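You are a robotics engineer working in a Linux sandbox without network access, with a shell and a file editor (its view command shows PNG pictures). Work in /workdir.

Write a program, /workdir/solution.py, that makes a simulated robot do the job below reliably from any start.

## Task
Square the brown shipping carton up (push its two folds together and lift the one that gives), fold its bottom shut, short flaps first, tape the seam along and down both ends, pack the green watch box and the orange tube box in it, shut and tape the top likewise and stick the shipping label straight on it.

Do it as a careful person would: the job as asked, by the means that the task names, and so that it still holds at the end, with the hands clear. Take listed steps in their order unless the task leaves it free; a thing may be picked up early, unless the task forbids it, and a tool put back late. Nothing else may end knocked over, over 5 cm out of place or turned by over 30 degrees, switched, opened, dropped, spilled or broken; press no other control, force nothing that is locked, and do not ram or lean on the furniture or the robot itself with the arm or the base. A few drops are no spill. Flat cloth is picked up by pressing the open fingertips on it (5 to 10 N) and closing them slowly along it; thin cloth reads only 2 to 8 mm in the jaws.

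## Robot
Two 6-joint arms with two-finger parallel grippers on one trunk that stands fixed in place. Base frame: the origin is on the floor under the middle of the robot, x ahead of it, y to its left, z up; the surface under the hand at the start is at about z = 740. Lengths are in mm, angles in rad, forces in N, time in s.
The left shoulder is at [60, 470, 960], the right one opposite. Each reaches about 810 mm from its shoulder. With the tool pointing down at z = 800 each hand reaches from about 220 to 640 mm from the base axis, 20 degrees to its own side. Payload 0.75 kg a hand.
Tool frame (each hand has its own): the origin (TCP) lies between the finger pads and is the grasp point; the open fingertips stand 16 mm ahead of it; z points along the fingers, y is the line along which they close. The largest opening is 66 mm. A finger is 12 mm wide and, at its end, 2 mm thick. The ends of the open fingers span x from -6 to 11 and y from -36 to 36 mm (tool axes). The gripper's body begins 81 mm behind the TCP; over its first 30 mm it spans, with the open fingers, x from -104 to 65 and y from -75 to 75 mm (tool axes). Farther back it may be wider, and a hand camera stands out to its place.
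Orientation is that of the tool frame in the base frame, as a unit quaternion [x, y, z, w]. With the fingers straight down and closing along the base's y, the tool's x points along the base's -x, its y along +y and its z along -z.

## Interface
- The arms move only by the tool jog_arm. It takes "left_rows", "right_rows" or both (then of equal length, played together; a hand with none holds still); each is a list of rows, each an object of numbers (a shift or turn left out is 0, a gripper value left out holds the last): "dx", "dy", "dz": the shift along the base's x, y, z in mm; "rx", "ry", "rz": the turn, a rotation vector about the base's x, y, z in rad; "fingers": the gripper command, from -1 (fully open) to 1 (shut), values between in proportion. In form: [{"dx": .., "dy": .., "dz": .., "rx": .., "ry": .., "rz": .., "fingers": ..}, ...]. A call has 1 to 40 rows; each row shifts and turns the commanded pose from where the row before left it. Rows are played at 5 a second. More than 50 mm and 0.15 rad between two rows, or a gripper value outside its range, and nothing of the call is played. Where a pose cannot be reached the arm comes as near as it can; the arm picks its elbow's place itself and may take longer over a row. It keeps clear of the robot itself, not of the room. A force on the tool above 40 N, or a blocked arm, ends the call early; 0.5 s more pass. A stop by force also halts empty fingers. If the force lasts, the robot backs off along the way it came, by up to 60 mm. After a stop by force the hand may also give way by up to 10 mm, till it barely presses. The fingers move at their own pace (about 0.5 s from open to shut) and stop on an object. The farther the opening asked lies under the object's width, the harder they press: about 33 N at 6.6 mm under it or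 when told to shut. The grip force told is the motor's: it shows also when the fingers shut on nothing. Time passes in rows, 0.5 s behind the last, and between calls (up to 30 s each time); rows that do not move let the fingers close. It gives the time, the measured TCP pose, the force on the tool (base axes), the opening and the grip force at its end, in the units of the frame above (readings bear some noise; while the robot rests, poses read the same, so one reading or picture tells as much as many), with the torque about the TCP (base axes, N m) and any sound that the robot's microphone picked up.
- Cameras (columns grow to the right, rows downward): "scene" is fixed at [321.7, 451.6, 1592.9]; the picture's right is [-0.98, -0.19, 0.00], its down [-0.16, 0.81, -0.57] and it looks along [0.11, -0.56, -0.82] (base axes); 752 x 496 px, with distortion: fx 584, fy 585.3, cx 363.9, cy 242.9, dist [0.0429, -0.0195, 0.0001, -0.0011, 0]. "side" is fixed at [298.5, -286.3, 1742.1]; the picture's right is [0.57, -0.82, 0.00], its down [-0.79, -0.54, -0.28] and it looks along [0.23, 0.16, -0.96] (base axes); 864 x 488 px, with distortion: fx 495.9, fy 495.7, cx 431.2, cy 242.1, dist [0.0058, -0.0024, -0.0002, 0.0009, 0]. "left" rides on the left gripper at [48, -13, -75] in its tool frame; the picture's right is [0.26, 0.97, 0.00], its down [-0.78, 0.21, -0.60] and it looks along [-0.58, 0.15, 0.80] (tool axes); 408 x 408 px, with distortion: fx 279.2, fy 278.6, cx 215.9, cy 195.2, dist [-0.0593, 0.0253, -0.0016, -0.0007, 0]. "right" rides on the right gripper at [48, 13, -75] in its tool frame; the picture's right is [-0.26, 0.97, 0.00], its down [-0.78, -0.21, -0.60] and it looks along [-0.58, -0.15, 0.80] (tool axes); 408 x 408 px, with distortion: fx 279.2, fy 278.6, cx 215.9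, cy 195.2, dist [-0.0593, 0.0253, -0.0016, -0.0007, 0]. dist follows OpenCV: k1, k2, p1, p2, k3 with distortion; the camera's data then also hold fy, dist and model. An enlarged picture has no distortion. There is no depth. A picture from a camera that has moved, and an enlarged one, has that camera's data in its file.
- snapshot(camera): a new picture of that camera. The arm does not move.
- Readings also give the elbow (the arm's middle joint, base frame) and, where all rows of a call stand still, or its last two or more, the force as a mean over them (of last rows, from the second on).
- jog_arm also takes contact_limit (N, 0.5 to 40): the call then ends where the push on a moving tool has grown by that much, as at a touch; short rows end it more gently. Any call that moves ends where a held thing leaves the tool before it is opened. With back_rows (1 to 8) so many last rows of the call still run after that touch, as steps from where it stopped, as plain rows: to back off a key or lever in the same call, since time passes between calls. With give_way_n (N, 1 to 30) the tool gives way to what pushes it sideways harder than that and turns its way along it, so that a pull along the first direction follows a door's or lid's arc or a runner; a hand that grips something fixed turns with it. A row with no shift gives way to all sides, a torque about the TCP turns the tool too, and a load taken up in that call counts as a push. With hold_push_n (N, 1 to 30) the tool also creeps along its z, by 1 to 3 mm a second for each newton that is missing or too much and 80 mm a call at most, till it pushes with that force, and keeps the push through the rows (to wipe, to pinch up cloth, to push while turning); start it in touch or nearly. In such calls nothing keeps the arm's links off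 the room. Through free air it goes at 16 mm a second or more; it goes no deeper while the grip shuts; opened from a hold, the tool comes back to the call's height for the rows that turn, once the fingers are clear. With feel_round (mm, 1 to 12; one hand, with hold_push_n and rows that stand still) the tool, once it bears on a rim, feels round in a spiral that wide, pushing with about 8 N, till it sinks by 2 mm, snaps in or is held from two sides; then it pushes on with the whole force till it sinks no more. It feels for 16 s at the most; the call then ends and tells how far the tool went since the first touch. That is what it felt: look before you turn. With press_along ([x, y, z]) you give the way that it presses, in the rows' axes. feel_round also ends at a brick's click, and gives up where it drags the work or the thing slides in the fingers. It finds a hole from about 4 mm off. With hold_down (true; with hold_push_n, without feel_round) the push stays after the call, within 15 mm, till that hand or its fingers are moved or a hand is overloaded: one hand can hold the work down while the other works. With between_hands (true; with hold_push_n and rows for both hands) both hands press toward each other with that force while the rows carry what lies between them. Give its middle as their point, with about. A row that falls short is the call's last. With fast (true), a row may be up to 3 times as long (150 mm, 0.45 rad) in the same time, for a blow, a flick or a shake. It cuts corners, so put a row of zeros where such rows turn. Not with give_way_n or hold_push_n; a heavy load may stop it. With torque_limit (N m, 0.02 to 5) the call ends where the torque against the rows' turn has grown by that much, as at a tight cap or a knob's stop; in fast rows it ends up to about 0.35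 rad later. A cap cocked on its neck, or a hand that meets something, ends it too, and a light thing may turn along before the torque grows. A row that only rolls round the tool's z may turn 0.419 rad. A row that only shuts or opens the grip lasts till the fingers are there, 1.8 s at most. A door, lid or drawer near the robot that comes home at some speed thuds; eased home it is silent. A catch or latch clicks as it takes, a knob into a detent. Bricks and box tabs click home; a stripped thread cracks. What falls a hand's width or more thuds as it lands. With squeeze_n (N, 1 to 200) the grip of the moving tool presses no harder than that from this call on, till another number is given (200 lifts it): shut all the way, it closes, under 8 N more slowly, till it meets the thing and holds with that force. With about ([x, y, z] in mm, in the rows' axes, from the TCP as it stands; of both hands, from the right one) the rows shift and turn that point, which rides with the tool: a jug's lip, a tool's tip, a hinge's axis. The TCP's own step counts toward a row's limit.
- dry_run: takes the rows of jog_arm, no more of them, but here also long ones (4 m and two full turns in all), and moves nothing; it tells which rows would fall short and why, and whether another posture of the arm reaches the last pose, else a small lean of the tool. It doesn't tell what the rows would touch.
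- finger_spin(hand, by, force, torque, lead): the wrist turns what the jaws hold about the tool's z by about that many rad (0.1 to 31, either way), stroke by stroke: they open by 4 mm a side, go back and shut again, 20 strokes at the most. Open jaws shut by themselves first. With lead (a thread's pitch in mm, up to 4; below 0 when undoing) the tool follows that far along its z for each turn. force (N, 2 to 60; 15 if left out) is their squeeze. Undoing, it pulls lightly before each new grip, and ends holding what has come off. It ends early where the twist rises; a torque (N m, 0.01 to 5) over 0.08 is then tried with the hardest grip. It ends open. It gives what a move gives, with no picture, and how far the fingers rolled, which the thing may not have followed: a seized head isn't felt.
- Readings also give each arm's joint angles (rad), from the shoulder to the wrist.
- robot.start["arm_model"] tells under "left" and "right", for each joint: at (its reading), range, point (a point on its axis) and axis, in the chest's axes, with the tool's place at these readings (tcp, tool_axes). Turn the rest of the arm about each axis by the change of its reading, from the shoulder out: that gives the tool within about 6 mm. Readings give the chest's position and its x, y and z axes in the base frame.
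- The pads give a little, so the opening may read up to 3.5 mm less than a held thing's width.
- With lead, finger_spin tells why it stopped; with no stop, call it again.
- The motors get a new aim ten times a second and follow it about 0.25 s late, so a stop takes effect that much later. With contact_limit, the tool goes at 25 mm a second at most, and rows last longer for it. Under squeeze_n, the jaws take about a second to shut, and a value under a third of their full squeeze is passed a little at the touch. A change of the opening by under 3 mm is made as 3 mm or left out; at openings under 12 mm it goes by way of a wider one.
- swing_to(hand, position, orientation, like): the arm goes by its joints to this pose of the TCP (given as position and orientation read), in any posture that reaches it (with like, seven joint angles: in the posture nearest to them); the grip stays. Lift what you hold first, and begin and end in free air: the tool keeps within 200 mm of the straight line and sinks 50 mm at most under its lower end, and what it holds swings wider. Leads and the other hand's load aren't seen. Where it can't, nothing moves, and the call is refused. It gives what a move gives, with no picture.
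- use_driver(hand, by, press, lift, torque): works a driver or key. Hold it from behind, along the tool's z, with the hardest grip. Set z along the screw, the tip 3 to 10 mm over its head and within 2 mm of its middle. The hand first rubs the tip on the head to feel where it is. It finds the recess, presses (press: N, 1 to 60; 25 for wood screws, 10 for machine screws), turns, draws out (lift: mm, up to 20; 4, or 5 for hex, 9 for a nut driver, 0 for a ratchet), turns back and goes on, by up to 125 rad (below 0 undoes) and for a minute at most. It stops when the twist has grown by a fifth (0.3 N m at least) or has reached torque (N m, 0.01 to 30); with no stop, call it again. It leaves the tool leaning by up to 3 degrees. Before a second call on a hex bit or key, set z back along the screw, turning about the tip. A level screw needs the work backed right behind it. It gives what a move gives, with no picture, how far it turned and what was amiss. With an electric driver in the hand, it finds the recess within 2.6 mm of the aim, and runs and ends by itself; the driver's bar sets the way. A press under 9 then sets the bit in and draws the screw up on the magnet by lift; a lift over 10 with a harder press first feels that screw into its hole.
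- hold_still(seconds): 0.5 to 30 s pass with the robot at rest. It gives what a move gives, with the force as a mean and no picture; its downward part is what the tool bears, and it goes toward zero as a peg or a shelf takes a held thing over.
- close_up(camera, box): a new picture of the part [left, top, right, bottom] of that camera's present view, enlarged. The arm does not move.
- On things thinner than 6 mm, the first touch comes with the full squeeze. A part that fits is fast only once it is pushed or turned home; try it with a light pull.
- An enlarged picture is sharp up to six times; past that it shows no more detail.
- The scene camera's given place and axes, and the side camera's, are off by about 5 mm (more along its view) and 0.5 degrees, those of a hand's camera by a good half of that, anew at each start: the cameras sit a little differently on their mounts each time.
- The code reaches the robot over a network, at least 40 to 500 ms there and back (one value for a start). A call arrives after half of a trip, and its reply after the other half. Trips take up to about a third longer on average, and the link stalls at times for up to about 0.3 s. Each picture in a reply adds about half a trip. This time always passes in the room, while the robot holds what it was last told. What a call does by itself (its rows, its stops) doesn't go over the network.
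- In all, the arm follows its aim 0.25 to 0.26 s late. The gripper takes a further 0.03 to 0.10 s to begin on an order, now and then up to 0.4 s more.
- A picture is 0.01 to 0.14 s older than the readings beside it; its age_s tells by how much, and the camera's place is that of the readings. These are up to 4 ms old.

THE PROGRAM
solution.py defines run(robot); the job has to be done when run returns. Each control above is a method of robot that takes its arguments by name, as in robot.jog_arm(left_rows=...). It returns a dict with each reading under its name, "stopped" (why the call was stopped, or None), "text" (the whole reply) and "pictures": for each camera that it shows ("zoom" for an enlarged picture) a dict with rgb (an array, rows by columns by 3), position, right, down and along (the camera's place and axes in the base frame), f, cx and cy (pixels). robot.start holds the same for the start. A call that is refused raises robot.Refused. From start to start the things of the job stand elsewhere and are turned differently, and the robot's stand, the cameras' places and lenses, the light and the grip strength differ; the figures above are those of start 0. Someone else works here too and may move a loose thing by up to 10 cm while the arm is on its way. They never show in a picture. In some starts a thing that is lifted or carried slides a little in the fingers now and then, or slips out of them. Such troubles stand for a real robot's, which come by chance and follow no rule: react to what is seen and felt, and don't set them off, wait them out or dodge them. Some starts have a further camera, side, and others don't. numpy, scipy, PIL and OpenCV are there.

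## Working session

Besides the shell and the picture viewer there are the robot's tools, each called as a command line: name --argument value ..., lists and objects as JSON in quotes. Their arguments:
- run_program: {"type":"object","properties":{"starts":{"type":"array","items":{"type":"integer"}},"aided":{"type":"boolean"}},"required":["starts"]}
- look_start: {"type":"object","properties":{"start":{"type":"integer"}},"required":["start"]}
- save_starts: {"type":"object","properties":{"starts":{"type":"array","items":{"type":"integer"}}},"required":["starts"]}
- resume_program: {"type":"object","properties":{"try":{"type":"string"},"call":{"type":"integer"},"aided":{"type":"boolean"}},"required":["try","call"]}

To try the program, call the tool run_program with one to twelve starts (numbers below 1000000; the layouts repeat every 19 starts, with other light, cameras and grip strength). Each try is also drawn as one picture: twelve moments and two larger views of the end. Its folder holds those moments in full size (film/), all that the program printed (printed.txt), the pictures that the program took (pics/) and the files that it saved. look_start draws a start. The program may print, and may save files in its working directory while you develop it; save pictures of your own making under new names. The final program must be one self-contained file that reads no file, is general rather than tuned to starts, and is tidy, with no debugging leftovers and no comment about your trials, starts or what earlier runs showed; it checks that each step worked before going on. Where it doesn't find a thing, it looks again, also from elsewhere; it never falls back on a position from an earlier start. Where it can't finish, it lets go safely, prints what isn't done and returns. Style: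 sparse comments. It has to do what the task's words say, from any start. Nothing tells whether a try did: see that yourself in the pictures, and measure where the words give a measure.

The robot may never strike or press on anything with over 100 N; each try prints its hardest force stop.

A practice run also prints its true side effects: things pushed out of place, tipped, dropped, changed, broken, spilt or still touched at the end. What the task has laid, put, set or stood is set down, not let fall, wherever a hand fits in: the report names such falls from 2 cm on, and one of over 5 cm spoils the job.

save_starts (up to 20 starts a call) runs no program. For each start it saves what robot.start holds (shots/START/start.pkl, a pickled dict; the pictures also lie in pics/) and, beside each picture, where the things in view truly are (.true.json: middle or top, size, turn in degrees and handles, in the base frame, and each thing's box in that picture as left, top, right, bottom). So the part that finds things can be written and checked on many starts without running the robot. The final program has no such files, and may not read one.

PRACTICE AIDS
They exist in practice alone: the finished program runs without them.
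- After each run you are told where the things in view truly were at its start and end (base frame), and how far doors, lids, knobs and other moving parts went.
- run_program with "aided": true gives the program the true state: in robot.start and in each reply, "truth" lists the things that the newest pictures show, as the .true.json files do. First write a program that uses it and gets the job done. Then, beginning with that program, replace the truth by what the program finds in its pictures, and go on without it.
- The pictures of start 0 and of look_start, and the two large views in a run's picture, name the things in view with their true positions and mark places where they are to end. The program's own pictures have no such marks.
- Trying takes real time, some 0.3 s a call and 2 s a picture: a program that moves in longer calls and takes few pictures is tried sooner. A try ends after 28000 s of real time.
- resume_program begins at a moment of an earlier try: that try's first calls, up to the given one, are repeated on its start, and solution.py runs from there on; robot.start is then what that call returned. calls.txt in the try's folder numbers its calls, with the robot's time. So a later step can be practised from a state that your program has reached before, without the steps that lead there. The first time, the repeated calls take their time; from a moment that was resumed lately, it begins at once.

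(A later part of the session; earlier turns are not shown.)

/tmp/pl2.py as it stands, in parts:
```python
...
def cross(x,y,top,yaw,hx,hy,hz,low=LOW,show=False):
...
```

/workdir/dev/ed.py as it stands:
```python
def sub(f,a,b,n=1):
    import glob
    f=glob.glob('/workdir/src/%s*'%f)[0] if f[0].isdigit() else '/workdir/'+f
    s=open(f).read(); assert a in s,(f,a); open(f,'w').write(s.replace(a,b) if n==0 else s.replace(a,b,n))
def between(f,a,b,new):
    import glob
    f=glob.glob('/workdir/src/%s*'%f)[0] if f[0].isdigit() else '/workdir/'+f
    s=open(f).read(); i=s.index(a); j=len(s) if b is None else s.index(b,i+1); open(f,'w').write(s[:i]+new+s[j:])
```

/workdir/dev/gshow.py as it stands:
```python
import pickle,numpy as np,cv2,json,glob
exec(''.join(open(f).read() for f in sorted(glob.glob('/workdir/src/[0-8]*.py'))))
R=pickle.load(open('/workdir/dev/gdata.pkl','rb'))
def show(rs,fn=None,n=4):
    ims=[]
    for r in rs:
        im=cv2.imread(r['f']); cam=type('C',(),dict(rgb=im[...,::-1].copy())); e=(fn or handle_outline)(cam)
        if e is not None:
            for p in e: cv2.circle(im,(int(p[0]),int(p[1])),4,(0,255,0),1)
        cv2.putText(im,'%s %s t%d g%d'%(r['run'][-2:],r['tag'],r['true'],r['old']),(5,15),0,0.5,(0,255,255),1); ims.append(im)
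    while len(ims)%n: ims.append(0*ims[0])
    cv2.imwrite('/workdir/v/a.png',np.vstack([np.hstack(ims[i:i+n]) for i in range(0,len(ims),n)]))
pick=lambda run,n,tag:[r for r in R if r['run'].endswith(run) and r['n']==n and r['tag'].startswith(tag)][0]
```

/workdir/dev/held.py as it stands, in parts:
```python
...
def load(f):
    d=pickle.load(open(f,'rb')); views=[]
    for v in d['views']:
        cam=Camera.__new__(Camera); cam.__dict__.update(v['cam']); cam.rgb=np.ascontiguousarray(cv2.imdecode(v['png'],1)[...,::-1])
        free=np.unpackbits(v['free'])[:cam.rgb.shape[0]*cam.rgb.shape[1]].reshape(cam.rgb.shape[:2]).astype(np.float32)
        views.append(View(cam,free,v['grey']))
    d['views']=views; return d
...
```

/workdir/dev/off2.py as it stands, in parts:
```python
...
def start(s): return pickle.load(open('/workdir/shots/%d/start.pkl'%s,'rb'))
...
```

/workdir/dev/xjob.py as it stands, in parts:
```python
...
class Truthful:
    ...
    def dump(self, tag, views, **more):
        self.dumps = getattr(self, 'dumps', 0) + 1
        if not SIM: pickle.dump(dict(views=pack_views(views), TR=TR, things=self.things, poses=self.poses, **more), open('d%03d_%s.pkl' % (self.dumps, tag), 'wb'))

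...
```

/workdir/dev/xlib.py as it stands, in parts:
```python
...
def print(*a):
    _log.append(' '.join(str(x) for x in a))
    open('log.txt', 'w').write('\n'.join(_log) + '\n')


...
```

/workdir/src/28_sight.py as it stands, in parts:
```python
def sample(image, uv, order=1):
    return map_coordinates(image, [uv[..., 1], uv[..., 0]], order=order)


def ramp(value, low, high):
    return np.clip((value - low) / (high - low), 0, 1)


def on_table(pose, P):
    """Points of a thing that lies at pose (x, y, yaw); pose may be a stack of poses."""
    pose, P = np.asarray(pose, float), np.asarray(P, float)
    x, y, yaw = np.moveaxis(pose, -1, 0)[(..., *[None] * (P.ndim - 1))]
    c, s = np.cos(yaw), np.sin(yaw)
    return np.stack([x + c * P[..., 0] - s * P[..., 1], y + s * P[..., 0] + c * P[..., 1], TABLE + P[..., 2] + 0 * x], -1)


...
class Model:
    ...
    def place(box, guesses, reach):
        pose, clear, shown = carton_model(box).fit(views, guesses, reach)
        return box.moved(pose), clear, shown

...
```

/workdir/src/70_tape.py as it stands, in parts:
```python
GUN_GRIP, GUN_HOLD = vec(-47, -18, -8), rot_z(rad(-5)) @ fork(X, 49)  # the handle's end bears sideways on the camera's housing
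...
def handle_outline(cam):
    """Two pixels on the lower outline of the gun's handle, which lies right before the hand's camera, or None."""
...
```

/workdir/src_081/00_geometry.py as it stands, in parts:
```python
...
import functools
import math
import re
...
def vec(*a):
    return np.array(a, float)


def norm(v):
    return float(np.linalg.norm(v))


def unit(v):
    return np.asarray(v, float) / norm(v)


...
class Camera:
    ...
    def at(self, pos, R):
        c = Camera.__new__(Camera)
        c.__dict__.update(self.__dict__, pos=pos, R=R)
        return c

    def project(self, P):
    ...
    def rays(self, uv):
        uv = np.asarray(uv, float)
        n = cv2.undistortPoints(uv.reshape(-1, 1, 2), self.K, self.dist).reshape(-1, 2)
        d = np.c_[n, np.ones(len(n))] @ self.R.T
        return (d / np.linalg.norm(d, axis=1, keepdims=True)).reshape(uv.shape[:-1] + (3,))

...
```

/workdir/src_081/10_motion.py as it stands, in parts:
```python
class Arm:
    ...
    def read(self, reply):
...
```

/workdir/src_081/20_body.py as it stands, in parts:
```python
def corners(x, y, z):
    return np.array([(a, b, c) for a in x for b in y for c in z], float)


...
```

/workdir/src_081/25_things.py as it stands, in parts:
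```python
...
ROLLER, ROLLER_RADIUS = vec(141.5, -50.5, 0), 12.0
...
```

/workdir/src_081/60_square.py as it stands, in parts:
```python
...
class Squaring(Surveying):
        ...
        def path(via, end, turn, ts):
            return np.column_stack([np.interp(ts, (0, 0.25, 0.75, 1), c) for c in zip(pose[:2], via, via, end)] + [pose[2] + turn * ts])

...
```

```bash
cd /workdir; sed -n 83,121p src/00_geometry.py; grep -n "def camera" -B22 -A8 src/10_motion.py | sed -n 1,90p; grep -n "ROLLER\|^GUN" -A1 src/25_things.py; grep -n "def look" -A14 src/10_motion.py; grep -n "def corrected" -A10 src/10_motion.py
```

```text
class Camera:
    def __init__(self, pic):
        self.rgb = pic.get('rgb')
        self.pos = np.array(pic['position'], float)
        u, _, v = np.linalg.svd(np.column_stack([pic['right'], pic['down'], pic['along']]))
        self.R = u @ v
        self.K = np.array([[pic['f'], 0, pic['cx']], [0, pic.get('fy', pic['f']), pic['cy']], [0, 0, 1.0]])
        self.dist = np.array(pic.get('dist', np.zeros(5)), float)

    def at(self, pos, R):
        c = Camera.__new__(Camera)
        c.__dict__.update(self.__dict__, pos=pos, R=R)
        return c

    def project(self, P):
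        c = (np.asarray(P, float) - self.pos) @ self.R
        z = np.maximum(c[..., 2], 1e-3)
        x, y = np.clip(c[..., 0] / z, -3, 3), np.clip(c[..., 1] / z, -3, 3)
        k1, k2, p1, p2, k3 = self.dist
        r2 = np.minimum(x * x + y * y, 1.5)
        s = 1 + r2 * (k1 + r2 * (k2 + r2 * k3))
        u = x * s + 2 * p1 * x * y + p2 * (r2 + 2 * x * x)
        v = y * s + p1 * (r2 + 2 * y * y) + 2 * p2 * x * y
        return np.stack([u * self.K[0, 0] + self.K[0, 2], v * self.K[1, 1] + self.K[1, 2]], -1)

    def rays(self, uv):
        uv = np.asarray(uv, float)
        n = cv2.undistortPoints(uv.reshape(-1, 1, 2), self.K, self.dist).reshape(-1, 2)
        d = np.c_[n, np.ones(len(n))] @ self.R.T
        return (d / np.linalg.norm(d, axis=1, keepdims=True)).reshape(uv.shape[:-1] + (3,))

    def on_level(self, uv, z):
        d = self.rays(uv)
        return self.pos + d * ((z - self.pos[2]) / d[..., 2])[..., None]

    def inside(self, uv, margin=0):
        h, w = self.rgb.shape[:2]
        return (uv.min(-1) >= margin) & (uv[..., 0] <= w - 1 - margin) & (uv[..., 1] <= h - 1 - margin)
106-        return q
107-
108-    def trace(self, poses, q):
109-        """Follows the poses from posture q: the least room to a limit or to a straight wrist (rad), and the last posture."""
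110-        least = 1.0
111-        for (p0, R0), (p1, R1) in zip(poses[:1] + poses, poses):
112-            r = unrot(R1 @ R0.T)
113-            n = math.ceil(max(norm(p1 - p0) / 60, norm(r) / 0.25, 0.5))
114-            for t in np.arange(1, n + 1) / n:
115-                q, room = self.solve(p0 + t * (p1 - p0), rot(t * r) @ R0, q)
116-                least = min(least, room, abs(q[4] + self.err[4]) - 0.25, abs(q[4]) - 0.2)
117-        return least, q
118-
119-    def postures(self, poses):
120-        """The two postures in which these poses can be begun, each with its room."""
121-        q = self.solve(*poses[0], vec(0, 0.3, 1.3, 0, 1.2, 0))[0]
122-        other = self.solve(*poses[0], np.r_[q[:3], wrap(q[3] + math.pi), -q[4], wrap(q[5] + math.pi)])[0]
123-        return [(q, self.trace(poses, q)[0]) for q in (q, other)]
124-
125-    def posture(self, poses):
126-        return max(self.postures(poses), key=lambda t: min(t[1], 0.12) - 0.04 * (t[0][4] < 0))
127-
128:    def camera(self, q, err=None):
129-        e = self.err if err is None else err
130-        p, R = self.place(q, e)
131-        return p + R @ (self.mount[0] + e[11:14]), R @ rot(e[14:17]) @ self.mount[1]
132-
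133-    @property
134-    def pose(self):
135-        return self.place(self.q)
136-
67:ROLLER, ROLLER_RADIUS = vec(141.5, -50.5, 0), 12.0
68:GUN = solids(corners((-153, -27), (-30, -6), (-18, 18)), corners((-20, 90), (-47, 63), (-29, 29)), corners((90, 153), (-62, -20), (-29, 27)))
69-
299:    def look(self, name):
300-        """A picture, with its camera at the true place."""
301-        cam = Camera(self.heard(self.robot.snapshot(camera=name))['pictures'][name])
302-        if name in HANDS:
303-            arm = self.arms[name]
304-            R = cam.R @ arm.mount[1].T
305-            cam.q = arm.joints(cam.pos - R @ arm.mount[0], R, arm.q)[0]
306-            return cam.at(*arm.camera(cam.q))
307-        return self.corrected(name, cam)
308-
309-    def corrected(self, name, cam, err=None):
310-        e, given = self.fixed_err[name] if err is None else err, getattr(cam, 'given', cam)
311-        cam = cam.at(given.pos + e[:3], rot(e[3:]) @ given.R)
312-        cam.given = given
313-        return cam
309:    def corrected(self, name, cam, err=None):
310-        e, given = self.fixed_err[name] if err is None else err, getattr(cam, 'given', cam)
311-        cam = cam.at(given.pos + e[:3], rot(e[3:]) @ given.R)
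312-        cam.given = given
313-        return cam
314-
315-    def zoom(self, name, P, half):
316-        """An enlarged picture from a fixed camera of half mm around P."""
317-        cam = self.corrected(name, self.fixed[name])
318-        h, w = cam.rgb.shape[:2]
319-        s = min(half * cam.K[0, 0] / norm(P - cam.pos), h / 2)
```

```bash
cd /workdir; cat >> dev/gshow.py <<'P'
MOUNT={}
def gcam(r):
    s=int(r['run'].split('start')[1])
    if s not in MOUNT:
        st=pickle.load(open('/workdir/shots/%d/start.pkl'%s,'rb')); c=Camera(st['pictures']['right'])
        from scipy.spatial.transform import Rotation as Ro
        T=Ro.from_quat(st['right_orientation']).as_matrix(); p=np.array(st['right_position'])
        MOUNT[s]=c.at(GUN_HOLD@(T.T@(c.pos-p))+GUN_GRIP, GUN_HOLD@T.T@c.R)
    c=MOUNT[s].at(MOUNT[s].pos,MOUNT[s].R); c.rgb=np.ascontiguousarray(cv2.imread(r['f'])[...,::-1]); return c
P
python3 - <<'P'
exec(open('/workdir/dev/gshow.py').read())
for r,uv in [(pick('90',1,'ready'),(322,112)),(pick('91',1,'3 11'),(332,108)),(pick('93',2,'3 11'),(336,103)),(pick('87',2,'ready'),(327,130)),(pick('87',2,'3 11'),(324,127)),(pick('94',3,'36 11'),(321,105)),(pick('86',1,'116 -20'),(321,116))]:
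    c=gcam(r); d=c.rays(np.array(uv,float)); print(r['run'],r['true'],r['off'],c.pos.round(),c.K[:2,2],[ (c.pos+d*(x-c.pos[0])/d[0]).round() for x in (60,100,140)])
import sys; sys.path.insert(0,'/workdir/dev')
import held
d=held.load(sorted(glob.glob('/workdir/runs/086_start86/d*_gun.pkl'))[2]); ims=[]
for v in d['views']:
    uv=v.cam.project(on_table(d['pose'],vec(30,0,30))); s=170*v.cam.K[0,0]/norm(v.cam.pos-on_table(d['pose'],0*Z))
    M=np.array([[300/s,0,300-uv[0]*300/s],[0,300/s,300-uv[1]*300/s]]); ims.append(cv2.warpAffine(v.cam.rgb,M,(600,600),flags=cv2.INTER_CUBIC))
cv2.imwrite('/workdir/v/a.png',np.hstack(ims)[...,::-1])
P
```

```text
086_start90 5.0 [-5.0, -10.0, -5.0] [-130.    3.   16.] [215.9 195.2] [array([ 60.,  39., -70.]), array([100.,  47., -88.]), array([ 140.,   55., -106.])]
086_start91 12.0 [1.0, -7.0, -12.0] [-130.    2.   16.] [215.9 195.2] [array([ 60.,  46., -72.]), array([100.,  55., -90.]), array([ 140.,   65., -108.])]
086_start93 19.0 [3.0, -3.0, -19.0] [-130.    2.   16.] [215.9 195.2] [array([ 60.,  50., -74.]), array([100.,  60., -92.]), array([ 140.,   70., -111.])]
086_start87 -2.0 [1.0, -3.0, 2.0] [-130.    2.   16.] [215.9 195.2] [array([ 60.,  39., -56.]), array([100.,  47., -72.]), array([140.,  55., -87.])]
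086_start87 -10.0 [0.0, -2.0, 10.0] [-130.    2.   16.] [215.9 195.2] [array([ 60.,  38., -59.]), array([100.,  45., -75.]), array([140.,  53., -91.])]
086_start94 1.0 [1.0, -4.0, -1.0] [-130.    3.   16.] [215.9 195.2] [array([ 60.,  40., -76.]), array([100.,  48., -95.]), array([ 140.,   56., -114.])]
086_start86 -2.0 [4.0, 6.0, 2.0] [-131.    2.   16.] [215.9 195.2] [array([ 60.,  38., -67.]), array([100.,  46., -85.]), array([ 140.,   53., -103.])]
```

View /workdir/v/a.png

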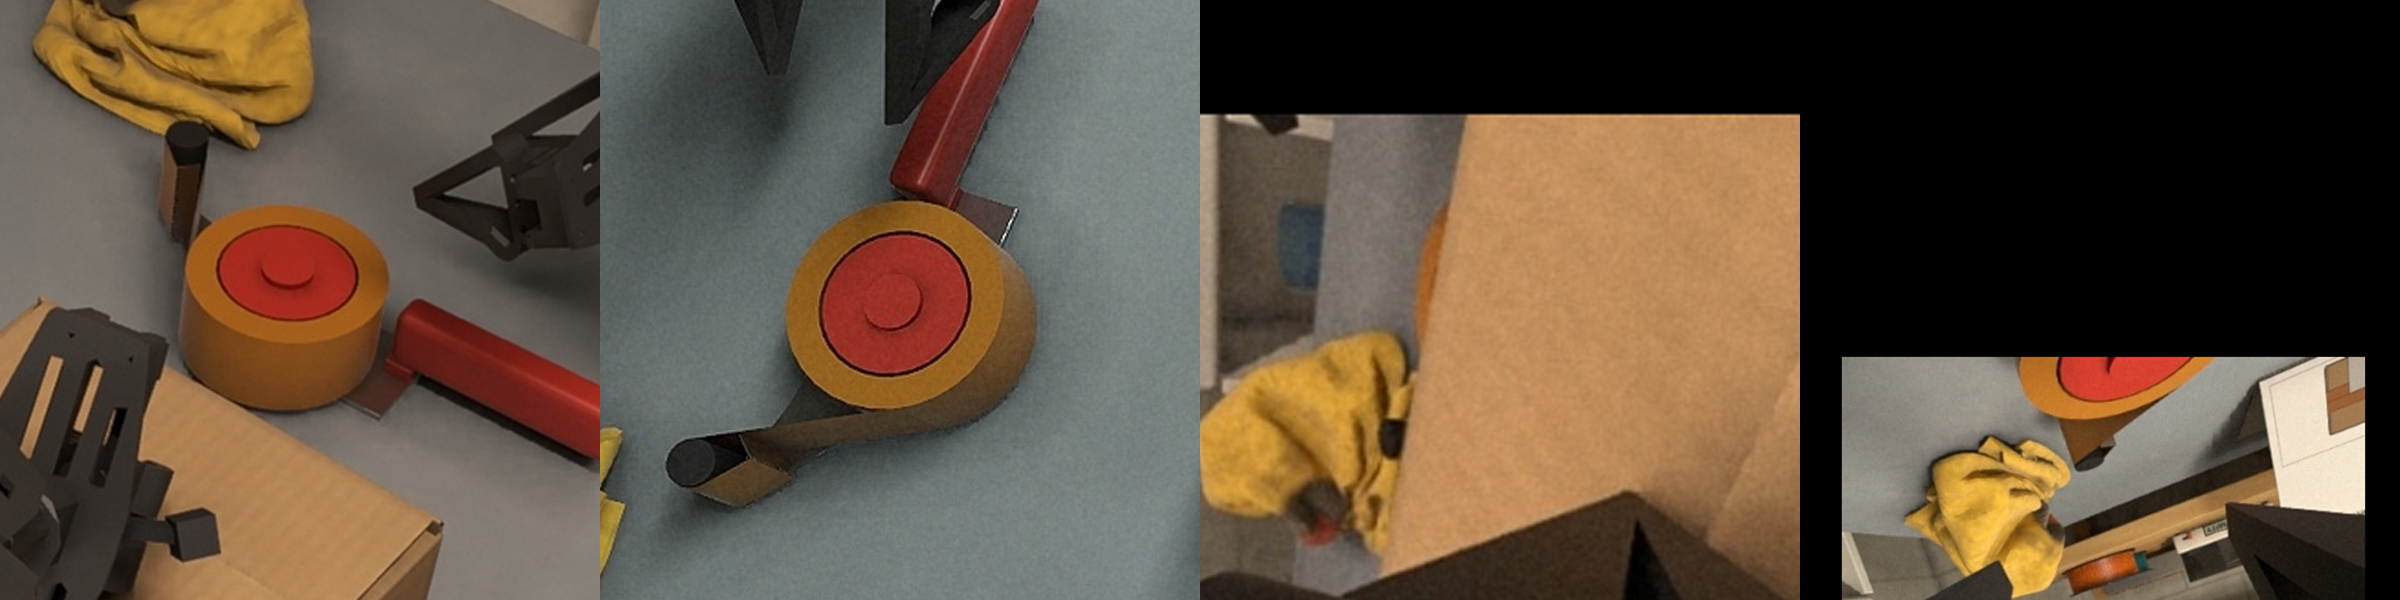

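```bash
cd /workdir; cat > dev/g2.py <<'P'
exec(open('/workdir/dev/gshow.py').read())
def outlines(cam, K=0.05, FL=12, RED=0.25):
    L = np.log(cv2.GaussianBlur(cam.rgb.astype(np.float32), (0, 0), 1.0) + FL)
    tones = np.dstack([L[..., 0] - L[..., 2], 2 * L[..., 1] - L[..., 0] - L[..., 2], L.mean(2)])
    gx, gy = (cv2.Sobel(tones, -1, *d, scale=1 / 8) for d in ((1, 0), (0, 1)))
    tensor = [(a * b).sum(2) for a, b in ((gx, gx), (gx, gy), (gy, gy))]
    red = ramp(tones[..., 1], 0, -0.3)
    out = []
    for start, rows, angles, side in ((240, (225, 305), (-25, 62), 1), (215, (70, 160), (-72, -30), -1)):
        best, dv, da = None, 1.0, 0.7
        V, A = np.meshgrid(np.arange(*rows, 1.0), np.radians(np.arange(*angles, 0.7)))
        for _ in range(2):
            V, A = V.ravel(), A.ravel()
            t = np.c_[-np.cos(A), np.sin(A)]
            n = np.c_[np.sin(A), np.cos(A)] * side
            P = np.c_[np.full(len(V), start), V][:, None] + t[:, None] * np.linspace(0, 140, 29)[:, None]
            xx, xy, yy = (sample(im, P) for im in tensor)
            across = xx * n[:, :1] ** 2 + 2 * xy * n[:, :1] * n[:, 1:] + yy * n[:, 1:] ** 2
            s = np.sqrt(np.maximum(0, across - 6 * (xx + yy - across)))
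            score = (s / (s + K)).mean(1) + RED * (sample(red, P - 30 * n[:, None], 0) - 2 * sample(red, P + 6 * n[:, None], 0)).mean(1)
            i = score.argmax()
            best = P[i, [0, -1]], score[i]
            V, A = np.meshgrid(V[i] + np.linspace(-1, 1, 9), A[i] + np.linspace(-0.012, 0.012, 9))
        out.append(best)
    return out
if __name__=='__main__':
    import sys
    res=[]
    for r in R:
        if r['run'].endswith('90') and r['n']>14: continue
        c=gcam(r); o=outlines(c); res.append(dict(r,ends=[e for e,_ in o],score=[s for _,s in o]))
    pickle.dump(res,open('/workdir/dev/g2.pkl','wb'))
P
time python3 dev/g2.py; python3 - <<'P'
exec(open('/workdir/dev/gshow.py').read())
Q=pickle.load(open('/workdir/dev/g2.pkl','rb'))
print(np.percentile([q['score'] for q in Q],[0,1,5,25,50,95],axis=0).round(2))
F={q['f']:q for q in Q}
rs=[pick('90',1,'ready'),pick('90',1,'3 11'),pick('90',1,'70 11'),pick('91',1,'3 11'),pick('91',1,'after'),pick('93',2,'ready'),pick('93',2,'116 -20'),pick('93',2,'3 11'),pick('87',2,'ready'),pick('87',2,'3 11'),pick('94',3,'36 11'),pick('86',1,'116 -20')]
it=iter(rs); show(rs,lambda c:np.vstack(F[next(it)['f']]['ends']))
P
```

```text
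[[ 0.3  -0.06]
 [ 0.34 -0.04]
 [ 0.41  0.09]
 [ 0.89  0.88]
 [ 0.93  0.99]
 [ 1.07  1.11]]
real	1m28.745s
user	1m17.754s
sys	0m10.370s
```

View /workdir/v/a.png

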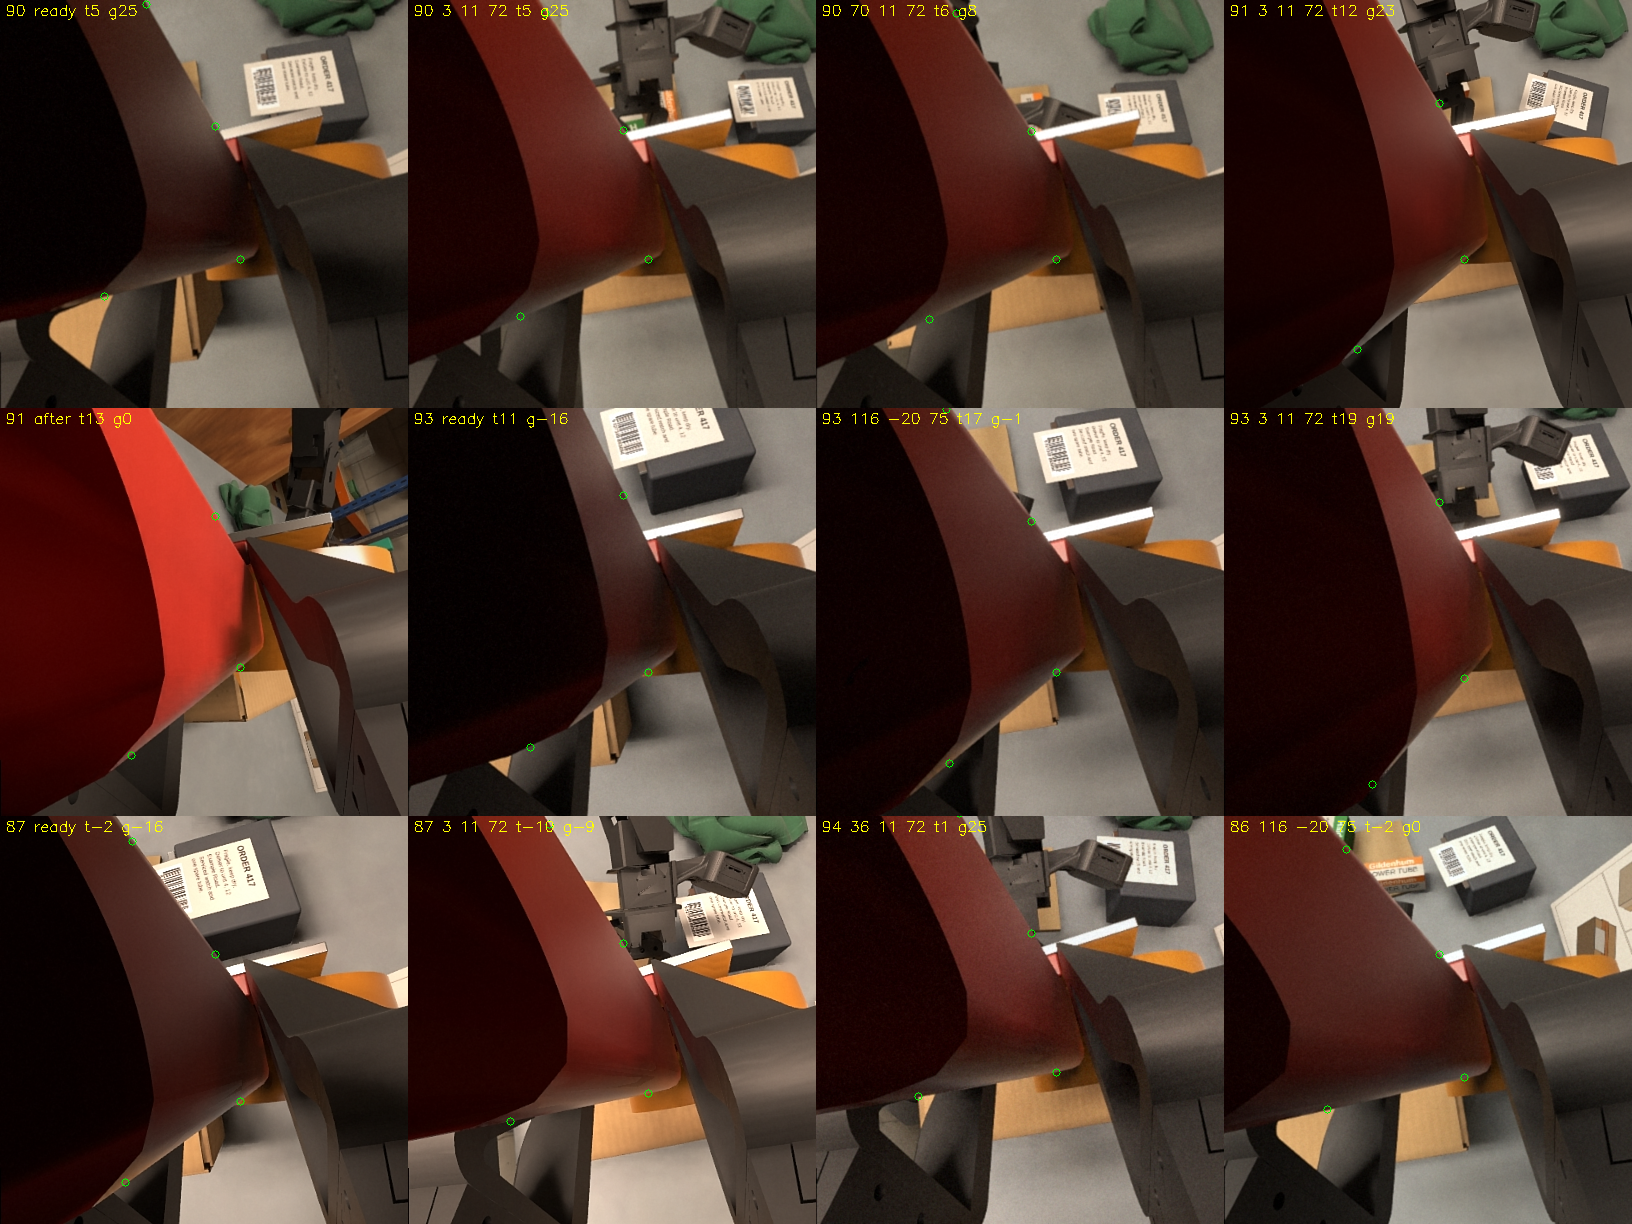

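```bash
cd /workdir; cat > dev/g3.py <<'P'
exec(open('/workdir/dev/gshow.py').read())
Q=pickle.load(open('/workdir/dev/g2.pkl','rb'))
def solve(q,hy=12,hz=18,r=5):
    c=q['cam']; N=np.array([unit(np.cross(*c.rays(e))) for e in q['ends']])
    d=np.cross(*N); d/=d[0]
    N*=np.sign(N@vec(0,-20,-16))[:,None]   # towards the handle
    h=(hy-r)*abs(N[:,1])+(hz-r)*abs(N[:,2])+r
    y0,z0=np.linalg.solve(N[:,1:],h)+c.pos[1:]
    return y0+(-47-c.pos[0])*d[1], z0+(-47-c.pos[0])*d[2], d[1], d[2], -(z0+(141.5-c.pos[0])*d[2]), y0+(141.5-c.pos[0])*d[1]+18
for q in Q:
    q['cam']=gcam(q); q['cam'].rgb=None
if __name__=='__main__':
  for r_ in (3,5,7):
    print('r',r_)
    for run in sorted({q['run'] for q in Q}):
        qs=[q for q in Q if q['run']==run and abs(q['true'])<30]
        S=np.array([solve(q,r=r_) for q in qs]); t=np.array([q['true'] for q in qs]); e=S[:,4]-t; ey=S[:,5]-[q['off'][1] for q in qs]
        print(run,len(e),np.percentile(e,[0,5,25,50,75,95,100]).round(),'pry',np.percentile(ey,[5,50,95]).round(),'y0',np.percentile(S[:,0],[5,50,95]).round(1),'z0',np.percentile(S[:,1],[5,50,95]).round(1))
P
python3 dev/g3.py
```

```text
r 3
084_start76 50 [ 0.  1.  2.  3.  5.  7. 10.] pry [-8. -5. -0.] y0 [-22.9 -22.1 -20.6] z0 [-7.  -2.7 -1.3]
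085_start76 44 [1. 1. 2. 4. 5. 6. 7.] pry [-8. -5. -0.] y0 [-22.9 -21.9 -20.6] z0 [-4.3 -3.1 -1.9]
086_start86 65 [-2. -1.  1.  2.  3.  8.  9.] pry [-9. -6. -2.] y0 [-24.3 -23.1 -22.4] z0 [-2.3  0.1  1.1]
086_start87 44 [-5. -5. -4. -3. -2. -1.  3.] pry [-9. -6. -3.] y0 [-23.9 -22.4 -21.6] z0 [3.3 4.2 5.1]
086_start88 45 [-0.  2.  3.  5.  8. 12. 12.] pry [-8. -2.  1.] y0 [-23.5 -22.5 -21.4] z0 [-6.1 -4.6 -0.5]
086_start89 48 [-2. -1.  0.  1.  2.  5.  7.] pry [-11.  -8.  -5.] y0 [-27.5 -26.6 -25.3] z0 [0.6 1.  2.4]
086_start90 215 [-9. -5. -3. -1.  1.  5.  7.] pry [-10.  -5.  -0.] y0 [-25.3 -23.8 -21.9] z0 [-2.4 -0.1  1. ]
086_start91 101 [ 2.  2.  4.  5.  7. 12. 15.] pry [-9. -2.  1.] y0 [-21.8 -20.9 -19.9] z0 [-4.8 -3.2 -2.2]
086_start92 46 [-1.  0.  1.  2.  4.  6.  8.] pry [-10.  -6.  -3.] y0 [-25.2 -24.  -23.3] z0 [-0.9  0.3  1.6]
086_start93 46 [-4. -3. -1.  1.  3.  5.  6.] pry [-20.  -3.   2.] y0 [-26.1 -19.7 -18.6] z0 [-3.  -0.4  3.2]
086_start94 74 [-1.  1.  2.  4.  7. 11. 11.] pry [-6. -4.  1.] y0 [-23.  -21.9 -21.1] z0 [-7.6 -2.9 -1.6]
086_start99 103 [ 5.  6.  8.  8.  9. 10. 18.] pry [-7. -4. -0.] y0 [-22.5 -21.7 -20.7] z0 [-11.1  -6.1  -4.4]
r 5
084_start76 50 [-0.  1.  2.  3.  5.  7. 10.] pry [-7. -5.  1.] y0 [-22.1 -21.3 -20.1] z0 [-6.2 -2.6 -1.3]
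085_start76 44 [1. 1. 2. 4. 5. 6. 7.] pry [-7. -4.  0.] y0 [-22.1 -21.1 -19.8] z0 [-4.2 -3.1 -1.9]
086_start86 65 [-2. -1.  1.  2.  3.  8.  9.] pry [-9. -5. -1.] y0 [-23.4 -22.5 -21.8] z0 [-1.6  0.2  1.3]
086_start87 44 [-6. -5. -4. -3. -2. -1.  2.] pry [-8. -5. -2.] y0 [-23.  -21.7 -21.1] z0 [3.3 4.4 5.4]
086_start88 45 [-1.  2.  3.  4.  8. 11. 12.] pry [-7. -2.  2.] y0 [-22.7 -21.9 -21. ] z0 [-5.8 -4.5 -0.1]
086_start89 48 [-2. -1.  0.  1.  2.  5.  7.] pry [-10.  -8.  -5.] y0 [-26.6 -25.8 -24.8] z0 [0.8 1.1 2.4]
086_start90 215 [-9. -5. -3. -1.  1.  5.  7.] pry [-9. -5.  0.] y0 [-24.4 -23.2 -21.5] z0 [-2.   0.2  1.2]
086_start91 101 [ 2.  2.  4.  5.  6. 11. 14.] pry [-9. -2.  2.] y0 [-21.1 -20.4 -19.4] z0 [-4.5 -2.9 -2. ]
086_start92 46 [-1.  0.  1.  2.  4.  6.  7.] pry [-10.  -6.  -2.] y0 [-24.4 -23.4 -22.7] z0 [-0.6  0.5  1.7]
086_start93 46 [-4. -3. -1.  1.  2.  5.  6.] pry [-19.  -3.   2.] y0 [-25.7 -19.1 -17.9] z0 [-2.5 -0.1  3.3]
086_start94 74 [-1.  1.  2.  4.  6. 10. 11.] pry [-5. -3.  1.] y0 [-22.3 -21.4 -20.7] z0 [-7.4 -2.8 -1.6]
086_start99 103 [ 5.  6.  7.  8.  9. 10. 17.] pry [-7. -4.  0.] y0 [-21.9 -21.1 -20.3] z0 [-11.   -6.   -4.3]
r 7
084_start76 50 [-0.  0.  1.  2.  5.  6. 10.] pry [-7. -4.  1.] y0 [-21.2 -20.5 -19.5] z0 [-5.2 -2.5 -1.2]
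085_start76 44 [1. 1. 2. 3. 5. 6. 7.] pry [-6. -3.  1.] y0 [-21.2 -20.4 -19.2] z0 [-4.1 -2.9 -1.9]
086_start86 65 [-3. -1.  0.  1.  3.  8.  9.] pry [-8. -4. -1.] y0 [-22.6 -21.9 -21.1] z0 [-1.   0.2  1.4]
086_start87 44 [-6. -5. -4. -3. -2. -1.  2.] pry [-7. -5. -2.] y0 [-22.1 -21.1 -20.3] z0 [3.4 4.7 5.6]
086_start88 45 [-1.  2.  3.  4.  8. 11. 11.] pry [-7. -1.  3.] y0 [-21.9 -21.4 -20.4] z0 [-5.5 -4.4  0.3]
086_start89 48 [-2. -1.  0.  1.  2.  5.  7.] pry [-9. -7. -4.] y0 [-25.7 -24.9 -24.1] z0 [0.9 1.3 2.5]
086_start90 215 [-9. -5. -3. -2.  1.  5.  6.] pry [-8. -4.  1.] y0 [-23.4 -22.5 -21. ] z0 [-1.4  0.4  1.4]
086_start91 101 [ 1.  2.  4.  5.  6. 11. 14.] pry [-9. -1.  2.] y0 [-20.4 -19.8 -19. ] z0 [-4.3 -2.6 -1.8]
086_start92 46 [-1.  0.  1.  2.  3.  6.  7.] pry [-9. -5. -1.] y0 [-23.5 -22.7 -22. ] z0 [-0.4  0.7  1.8]
086_start93 46 [-5. -3. -1.  0.  2.  5.  5.] pry [-19.  -2.   3.] y0 [-25.5 -18.5 -17.3] z0 [-2.   0.3  3.3]
086_start94 74 [-1.  1.  2.  4.  6. 10. 11.] pry [-5. -3.  2.] y0 [-21.5 -20.8 -20.2] z0 [-7.3 -2.7 -1.6]
086_start99 103 [ 5.  6.  7.  8.  9. 10. 15.] pry [-6. -3.  1.] y0 [-21.3 -20.7 -19.8] z0 [-11.   -5.8  -4.2]
```

```bash
cd /workdir; python3 - <<'P'
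exec(open('/workdir/dev/g3.py').read().replace("__name__=='__main__'","0"))
def ph(q):
    t=q['tag'].split()
    if t[0] in('ready','after'): return t[0]
    x,z,tl=map(int,t)
    return 'near' if tl==24 and x in(-116,) else 'low' if tl==24 else 'seam' if z==11 and x<100 else 'far' if z<0 else 'corner'
Q=[q for q in Q if abs(q['true'])<30 and min(q['score'])>0.5 and not q['run'].startswith('085')]
S=np.array([solve(q) for q in Q]); t=np.array([q['true'] for q in Q]); P=np.array([ph(q) for q in Q]); runs=np.array([q['run'] for q in Q])
w=np.array([1/np.sum(runs==r) for r in runs])**.5
for name,F in (('dz',np.c_[S[:,3],np.ones(len(t))]),('dz z0',np.c_[S[:,3],S[:,1],np.ones(len(t))]),('all',np.c_[S[:,3],S[:,1],S[:,2],S[:,0]+22,np.ones(len(t))]),('dz z0 low',np.c_[S[:,3],S[:,1],np.isin(P,('near',)),np.isin(P,('low','after')),np.isin(P,('far',)),np.isin(P,('ready',)),np.ones(len(t))])):
    k=np.linalg.lstsq(F*w[:,None],t*w,rcond=None)[0]; e=F@k-t
    print(name,k.round(2),'rms %.2f'%np.sqrt(np.sum((e*w)**2)/np.sum(w**2)),{p:(round(e[P==p].mean(),1),round(e[P==p].std(),1)) for p in sorted(set(P))})
    print('    ',[round(e[runs==r].mean(),1) for r in sorted(set(runs))],np.percentile(e,[0,1,5,95,99,100]).round())
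P
```

```text
dz [-191.97   -1.46] rms 2.68 {np.str_('after'): (np.float64(0.1), np.float64(2.5)), np.str_('corner'): (np.float64(-1.0), np.float64(2.3)), np.str_('far'): (np.float64(-1.2), np.float64(2.4)), np.str_('low'): (np.float64(-0.3), np.float64(2.5)), np.str_('near'): (np.float64(3.1), np.float64(2.9)), np.str_('ready'): (np.float64(-0.9), np.float64(2.4)), np.str_('seam'): (np.float64(-1.0), np.float64(2.5))}
     [np.float64(-1.1), np.float64(0.7), np.float64(-0.2), np.float64(1.3), np.float64(1.1), np.float64(-2.3), np.float64(0.8), np.float64(1.5), np.float64(-0.9), np.float64(-0.9), np.float64(0.0)] [-11.  -6.  -5.   5.   7.   9.]
dz z0 [-1.8621e+02 -1.7000e-01 -1.6200e+00] rms 2.64 {np.str_('after'): (np.float64(0.2), np.float64(2.3)), np.str_('corner'): (np.float64(-1.1), np.float64(2.3)), np.str_('far'): (np.float64(-1.3), np.float64(2.5)), np.str_('low'): (np.float64(-0.0), np.float64(2.3)), np.str_('near'): (np.float64(3.2), np.float64(2.8)), np.str_('ready'): (np.float64(-0.9), np.float64(2.4)), np.str_('seam'): (np.float64(-0.9), np.float64(2.4))}
     [np.float64(-0.7), np.float64(0.7), np.float64(-0.9), np.float64(1.5), np.float64(0.8), np.float64(-2.4), np.float64(0.9), np.float64(1.2), np.float64(-1.2), np.float64(-0.5), np.float64(0.8)] [-11.  -6.  -5.   5.   7.   9.]
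all [-176.53   -0.23   34.73    0.23   -1.05] rms 2.37 {np.str_('after'): (np.float64(-0.4), np.float64(2.2)), np.str_('corner'): (np.float64(-0.8), np.float64(2.5)), np.str_('far'): (np.float64(-0.4), np.float64(2.5)), np.str_('low'): (np.float64(-0.5), np.float64(2.2)), np.str_('near'): (np.float64(1.6), np.float64(2.5)), np.str_('ready'): (np.float64(-1.6), np.float64(2.6)), np.str_('seam'): (np.float64(-1.0), np.float64(2.3))}
     [np.float64(1.1), np.float64(1.0), np.float64(-0.8), np.float64(1.0), np.float64(0.1), np.float64(-2.8), np.float64(0.6), np.float64(0.4), np.float64(-0.9), np.float64(-0.5), np.float64(0.7)] [-9. -6. -5.  4.  6. 11.]
dz z0 low [-1.8028e+02 -1.8000e-01 -4.3100e+00 -9.9000e-01  1.2000e-01 -3.3000e-01
 -8.7000e-01] rms 2.21 {np.str_('after'): (np.float64(0.0), np.float64(2.2)), np.str_('corner'): (np.float64(-0.5), np.float64(2.3)), np.str_('far'): (np.float64(-0.6), np.float64(2.4)), np.str_('low'): (np.float64(-0.3), np.float64(2.3)), np.str_('near'): (np.float64(-0.3), np.float64(2.9)), np.str_('ready'): (np.float64(-0.5), np.float64(2.4)), np.str_('seam'): (np.float64(-0.2), np.float64(2.2))}
     [np.float64(0.2), np.float64(0.8), np.float64(-0.9), np.float64(1.1), np.float64(0.8), np.float64(-2.3), np.float64(0.7), np.float64(1.0), np.float64(-1.4), np.float64(-0.5), np.float64(0.6)] [-10.  -6.  -4.   3.   5.   8.]
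```

```bash
cd /workdir; python3 - <<'P'
exec(open('/workdir/dev/g3.py').read().replace("__name__=='__main__'","0"))
print({(tuple(np.round([p['f'],p['cx'],p['cy']])),p['rgb'].shape) for f in glob.glob('/workdir/shots/*/start.pkl') for p in [pickle.load(open(f,'rb'))['pictures']['right']]})
c=Q[-1]['cam']
for P in ((-40,-18,18),(-50,-18,18),(-40,-8,18),(-60,-8,-18),(-70,-8,-18),(-50,-8,-18)): print(P,c.project(vec(*P)).round())
Q=[q for q in Q if q['run'].startswith('086')]
S=np.array([solve(q) for q in Q]); t=np.array([q['true'] for q in Q]); e=-188.5*S[:,3]-t; sc=np.array([min(q['score']) for q in Q])
for lo,hi in ((-1,.3),(.3,.5),(.5,.6),(.6,.7),(.7,.8),(.8,2)):
    m=(sc>=lo)&(sc<hi); print(lo,m.sum(),np.percentile(e[m],[0,5,50,95,100]).round() if m.any() else '',np.percentile(t[m],[0,5,50,95,100]).round() if m.any() else '')
m=abs(t)<30
print(np.percentile([[q['ends'][0][0][1],q['ends'][1][0][1],np.degrees(np.arctan2(*(np.diff(q['ends'][0],axis=0)[0]*(-1,1))[::-1])),np.degrees(np.arctan2(*(np.diff(q['ends'][1],axis=0)[0]*(-1,1))[::-1]))] for q,k in zip(Q,m) if k],[0,1,50,99,100],axis=0).round())
for q,k,s in zip(Q,e,S):
    if abs(k)>8 and abs(q['true'])<35: print(q['run'],q['n'],q['tag'],q['true'],round(k),np.round(q['score'],2),np.round(s,2))
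P
```

```text
{((np.float64(279.0), np.float64(216.0), np.float64(195.0)), (408, 408, 3))}
(-40, -18, 18) [235. 265.]
(-50, -18, 18) [228. 267.]
(-40, -8, 18) [266. 259.]
(-60, -8, -18) [231. 130.]
(-70, -8, -18) [222. 114.]
(-50, -8, -18) [238. 143.]
-1 60 [-76.   0.  30.  77.  84.] [-89. -83. -56. -15. -14.]
0.3 18 [-6. -1.  8. 36. 39.] [-48. -45. -38. -19. -11.]
0.5 14 [-9. -7. -1. 25. 27.] [-47. -46. -26.   5.   9.]
0.6 33 [-5. -3.  1.  6.  6.] [-26. -19.  -8.  10.  20.]
0.7 46 [-4. -3.  0.  4.  7.] [-25. -20.  -1.  17.  24.]
0.8 681 [-9. -3.  1.  7. 10.] [-26. -16.   3.  19.  29.]
[[226.  69. -26. -73.]
 [227.  72. -24. -73.]
 [262. 123.  17. -57.]
 [283. 157.  49. -44.]
 [287. 160.  50. -41.]]
086_start86 1 -116 -4 24 -20.0 10 [1.07 1.05] [-22.61   1.07  -0.07   0.05 -11.03 -18.08]
086_start86 1 -116 -19 24 -20.0 9 [1.05 1.04] [-22.87   1.15  -0.08   0.06 -11.74 -19.43]
086_start86 1 -116 -34 24 -19.0 9 [1.06 1.03] [-22.54   1.04  -0.07   0.05 -11.09 -17.61]
086_start86 1 -116 -48 24 -20.0 10 [1.04 1.03] [-22.65   1.09  -0.07   0.06 -11.58 -18.33]
086_start86 2 -116 -4 24 -31.0 -76 [ 0.6  -0.01] [  -0.75   11.7     0.49    0.57 -119.18  110.27]
086_start86 3 -116 -34 24 -20.0 9 [1.05 1.05] [-22.69   1.7   -0.08   0.06 -12.23 -19.14]
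086_start86 3 -116 -48 24 -19.0 8 [1.02 1.04] [-23.23   1.28  -0.09   0.06 -12.03 -22.12]
086_start88 1 -116 -4 24 -0.0 9 [1.09 1.13] [-22.18  -0.1   -0.03  -0.05   8.9   -9.85]
086_start88 1 -116 -19 24 -2.0 10 [1.1  1.13] [-2.230e+01  2.000e-02 -4.000e-02 -4.000e-02  8.070e+00 -1.101e+01]
086_start88 1 -116 -34 24 -2.0 10 [1.1  1.13] [-2.222e+01 -1.000e-02 -3.000e-02 -4.000e-02  8.170e+00 -1.078e+01]
086_start88 1 -116 -48 24 -2.0 10 [1.1  1.12] [-22.07  -0.07  -0.03  -0.04   8.36 -10.33]
086_start89 1 -116 -48 24 -21.0 9 [1.04 1.12] [-24.68   1.98  -0.08   0.06 -14.1  -21.19]
086_start90 3 -97 11 72 -26.0 -9 [0.67 0.56] [-20.45  -2.45  -0.08   0.18 -32.36 -17.07]
086_start90 14 116 -5 72 9.0 -9 [0.95 1.03] [-2.402e+01  2.000e-02  5.000e-02  0.000e+00 -6.000e-02  2.960e+00]
086_start91 4 -116 -19 24 -15.0 8 [1.01 0.14] [-2.955e+01 -5.270e+00 -1.700e-01  4.000e-02 -1.650e+00 -4.266e+01]
086_start91 4 -116 -34 24 -16.0 9 [1.   0.15] [-2.937e+01 -5.290e+00 -1.600e-01  4.000e-02 -1.810e+00 -4.183e+01]
086_start91 4 -116 -48 24 -15.0 8 [0.99 0.14] [-2.956e+01 -5.330e+00 -1.700e-01  4.000e-02 -1.600e+00 -4.267e+01]
086_start92 2 -116 -34 24 -15.0 8 [0.94 1.07] [-23.59   1.98  -0.08   0.04  -8.91 -20.07]
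086_start94 3 -116 -4 24 -29.0 10 [ 0.38 -0.02] [-10.19   6.5    0.12   0.1  -25.52  30.35]
086_start99 2 -72 11 72 -31.0 30 [0.38 0.03] [-1.681e+01 -3.140e+00  2.000e-02  1.000e-02  2.000e+00  4.870e+00]
086_start99 2 after -31.0 9 [ 0.51 -0.  ] [-33.21 -14.36  -0.04   0.12  -7.53 -22.92]
086_start99 3 -72 11 72 -33.0 32 [0.37 0.02] [-21.78  -3.27  -0.1    0.     2.75 -21.8 ]
086_start99 3 after -32.0 9 [ 0.5  -0.01] [-32.64 -14.02  -0.06   0.12  -9.37 -26.22]
```

```bash
cd /workdir; python3 - <<'P'
exec(open('dev/ed.py').read())
between('70','def handle_outline','class Taping','''def handle_course(cam):
    """The direction of the gun's handle, from its two outlines right before this camera, or None. All in the gun's frame as it was gripped."""
    L = np.log(cv2.GaussianBlur(cam.rgb.astype(np.float32), (0, 0), 1) + 12)
    tones = np.dstack([L[..., 0] - L[..., 2], 2 * L[..., 1] - L[..., 0] - L[..., 2], L.mean(2)])
    gx, gy = (cv2.Sobel(tones, -1, *d, scale=1 / 8) for d in ((1, 0), (0, 1)))
    tensor, red, planes = [(a * b).sum(2) for a, b in ((gx, gx), (gx, gy), (gy, gy))], ramp(tones[..., 1], 0, -0.3), []
    for edge, slopes, side in ((vec(-40, -18, 18), (-35, 60), 1), (vec(-66, -8, -18), (-80, -35), -1)):
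        tried = corners(range(-45, 46), np.radians(np.arange(*slopes, 0.7)))
        for _ in range(2):
            c, s = np.cos(tried[:, 1:]), np.sin(tried[:, 1:])
            out = side * np.stack([s, c], 2)
            P = cam.project(edge) + out * tried[:, :1, None] + np.stack([-c, s], 2) * np.linspace(0, 140, 29)[:, None]
            xx, xy, yy = (sample(image, P) for image in tensor)
            strength = np.sqrt(np.maximum(0, 7 * (xx * s * s + 2 * xy * s * c + yy * c * c) - 6 * (xx + yy)))
            score = (strength / (strength + 0.05) + 0.25 * sample(red, P - 30 * out, 0) - 0.5 * sample(red, P + 6 * out, 0)).mean(1)
            tried = tried[score.argmax()] + corners(np.linspace(-1, 1, 9), np.linspace(-0.012, 0.012, 9))
        if score.max() < 0.6:
            return None
        planes.append(np.cross(*cam.rays(P[score.argmax(), [0, -1]])))
    course = np.cross(*planes)
    return course / course[0]


''')
between('70',"        ends = handle_outline(cam)","    def over_gun","""        p, R = self.right.place(cam.q)
        G = R @ GUN_HOLD.T
        course = handle_course(cam.at((cam.pos - p) @ G + GUN_GRIP, G.T @ cam.R))
        if course is not None and norm(course[1:]) < 0.22:
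            self.swivel = course[2] * (GUN_GRIP - ROLLER)[0]

""")
P
grep -n "def corners" -A3 src/*.py; cat > dev/g4.py <<'P'
exec(open('/workdir/dev/gshow.py').read())
res=[]
for r in R:
    if not r['run'].startswith('086') or r['run'].endswith('90') and r['n']%4: continue
    c=handle_course(gcam(r)); res.append((r,c))
pickle.dump(res,open('/workdir/dev/g4.pkl','wb'))
for run in sorted({r['run'] for r,_ in res}):
    a=[(r,c) for r,c in res if r['run']==run and abs(r['true'])<30]
    e=[-188.5*c[2]-r['true'] for r,c in a if c is not None and norm(c[1:])<0.22]
    print(run,len(a),len(e),np.percentile(e,[0,5,25,50,75,95,100]).round(),[(r['n'],r['tag'],r['true']) for r,c in a if c is None or norm(c[1:])>=0.22][:6])
print([(r['true'],round(-188.5*c[2])) for r,c in res if abs(r['true'])>=30 and c is not None and norm(c[1:])<0.22])
P
time python3 dev/g4.py
```

```text
src/20_body.py:3:def corners(x, y, z):
src/20_body.py-4-    return np.array([(a, b, c) for a in x for b in y for c in z], float)
src/20_body.py-5-
src/20_body.py-6-Traceback (most recent call last):
  File "/workdir/dev/g4.py", line 5, in <module>
    c=handle_course(gcam(r)); res.append((r,c))
  File "<string>", line 1882, in handle_course
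TypeError: corners() missing 1 required positional argument: 'z'

real	0m0.383s
user	0m0.546s
sys	0m0.036s
```

```bash
cd /workdir; python3 - <<'P'
exec(open('dev/ed.py').read())
sub('20',"def corners(x, y, z):\n    return np.array([(a, b, c) for a in x for b in y for c in z], float)","def corners(*ranges):\n    return np.array(list(itertools.product(*ranges)), float)")
P
head -22 src/00_geometry.py; grep -q "import itertools" src/00_geometry.py || sed -i 's/^import math/import itertools\nimport math/' src/00_geometry.py; time python3 dev/g4.py
```

```text
import contextlib
import copy
import functools
import math
import re
import numpy as np
import cv2
from scipy.ndimage import map_coordinates
from scipy.optimize import least_squares
from scipy.sparse.csgraph import dijkstra
from scipy.spatial.transform import Rotation

TABLE = 740.0
X, Y, Z = np.eye(3)
HANDS = ('left', 'right')
OPEN, SHUT = -1.0, 1.0
rad = math.radians


class Trouble(Exception):
    pass

086_start86 65 64 [-2. -1.  0.  1.  3.  9. 10.] [(2, '-97 11 72', -18.0)]
086_start87 44 44 [-1. -1. -0.  1.  2.  4.  8.] []
086_start88 45 45 [-3. -3. -1.  3.  5. 10. 10.] []
086_start89 48 48 [-0.  0.  2.  2.  3.  7.  9.] []
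086_start90 191 191 [-6. -4. -3. -1.  1.  6.  8.] []
086_start91 101 100 [-1. -0.  1.  2.  3.  5.  8.] [(1, 'ready', 3.0)]
086_start92 46 46 [-0.  0.  2.  3.  4.  7.  9.] []
086_start93 46 46 [-4. -2. -0.  1.  2.  4.  6.] []
086_start94 74 71 [-4. -2. -1.  0.  2.  5.  7.] [(3, '-97 11 72', -14.0), (3, '-116 -4 24', -21.0), (3, '-116 -4 24', -29.0)]
086_start99 103 103 [-5. -2. -0.  1.  3.  4.  5.] []
[(-31.0, -30), (-56.0, -31), (-33.0, -32), (-32.0, -34), (-48.0, -39), (-47.0, -41)]
real	1m14.268s
user	1m8.688s
sys	0m5.739s
```

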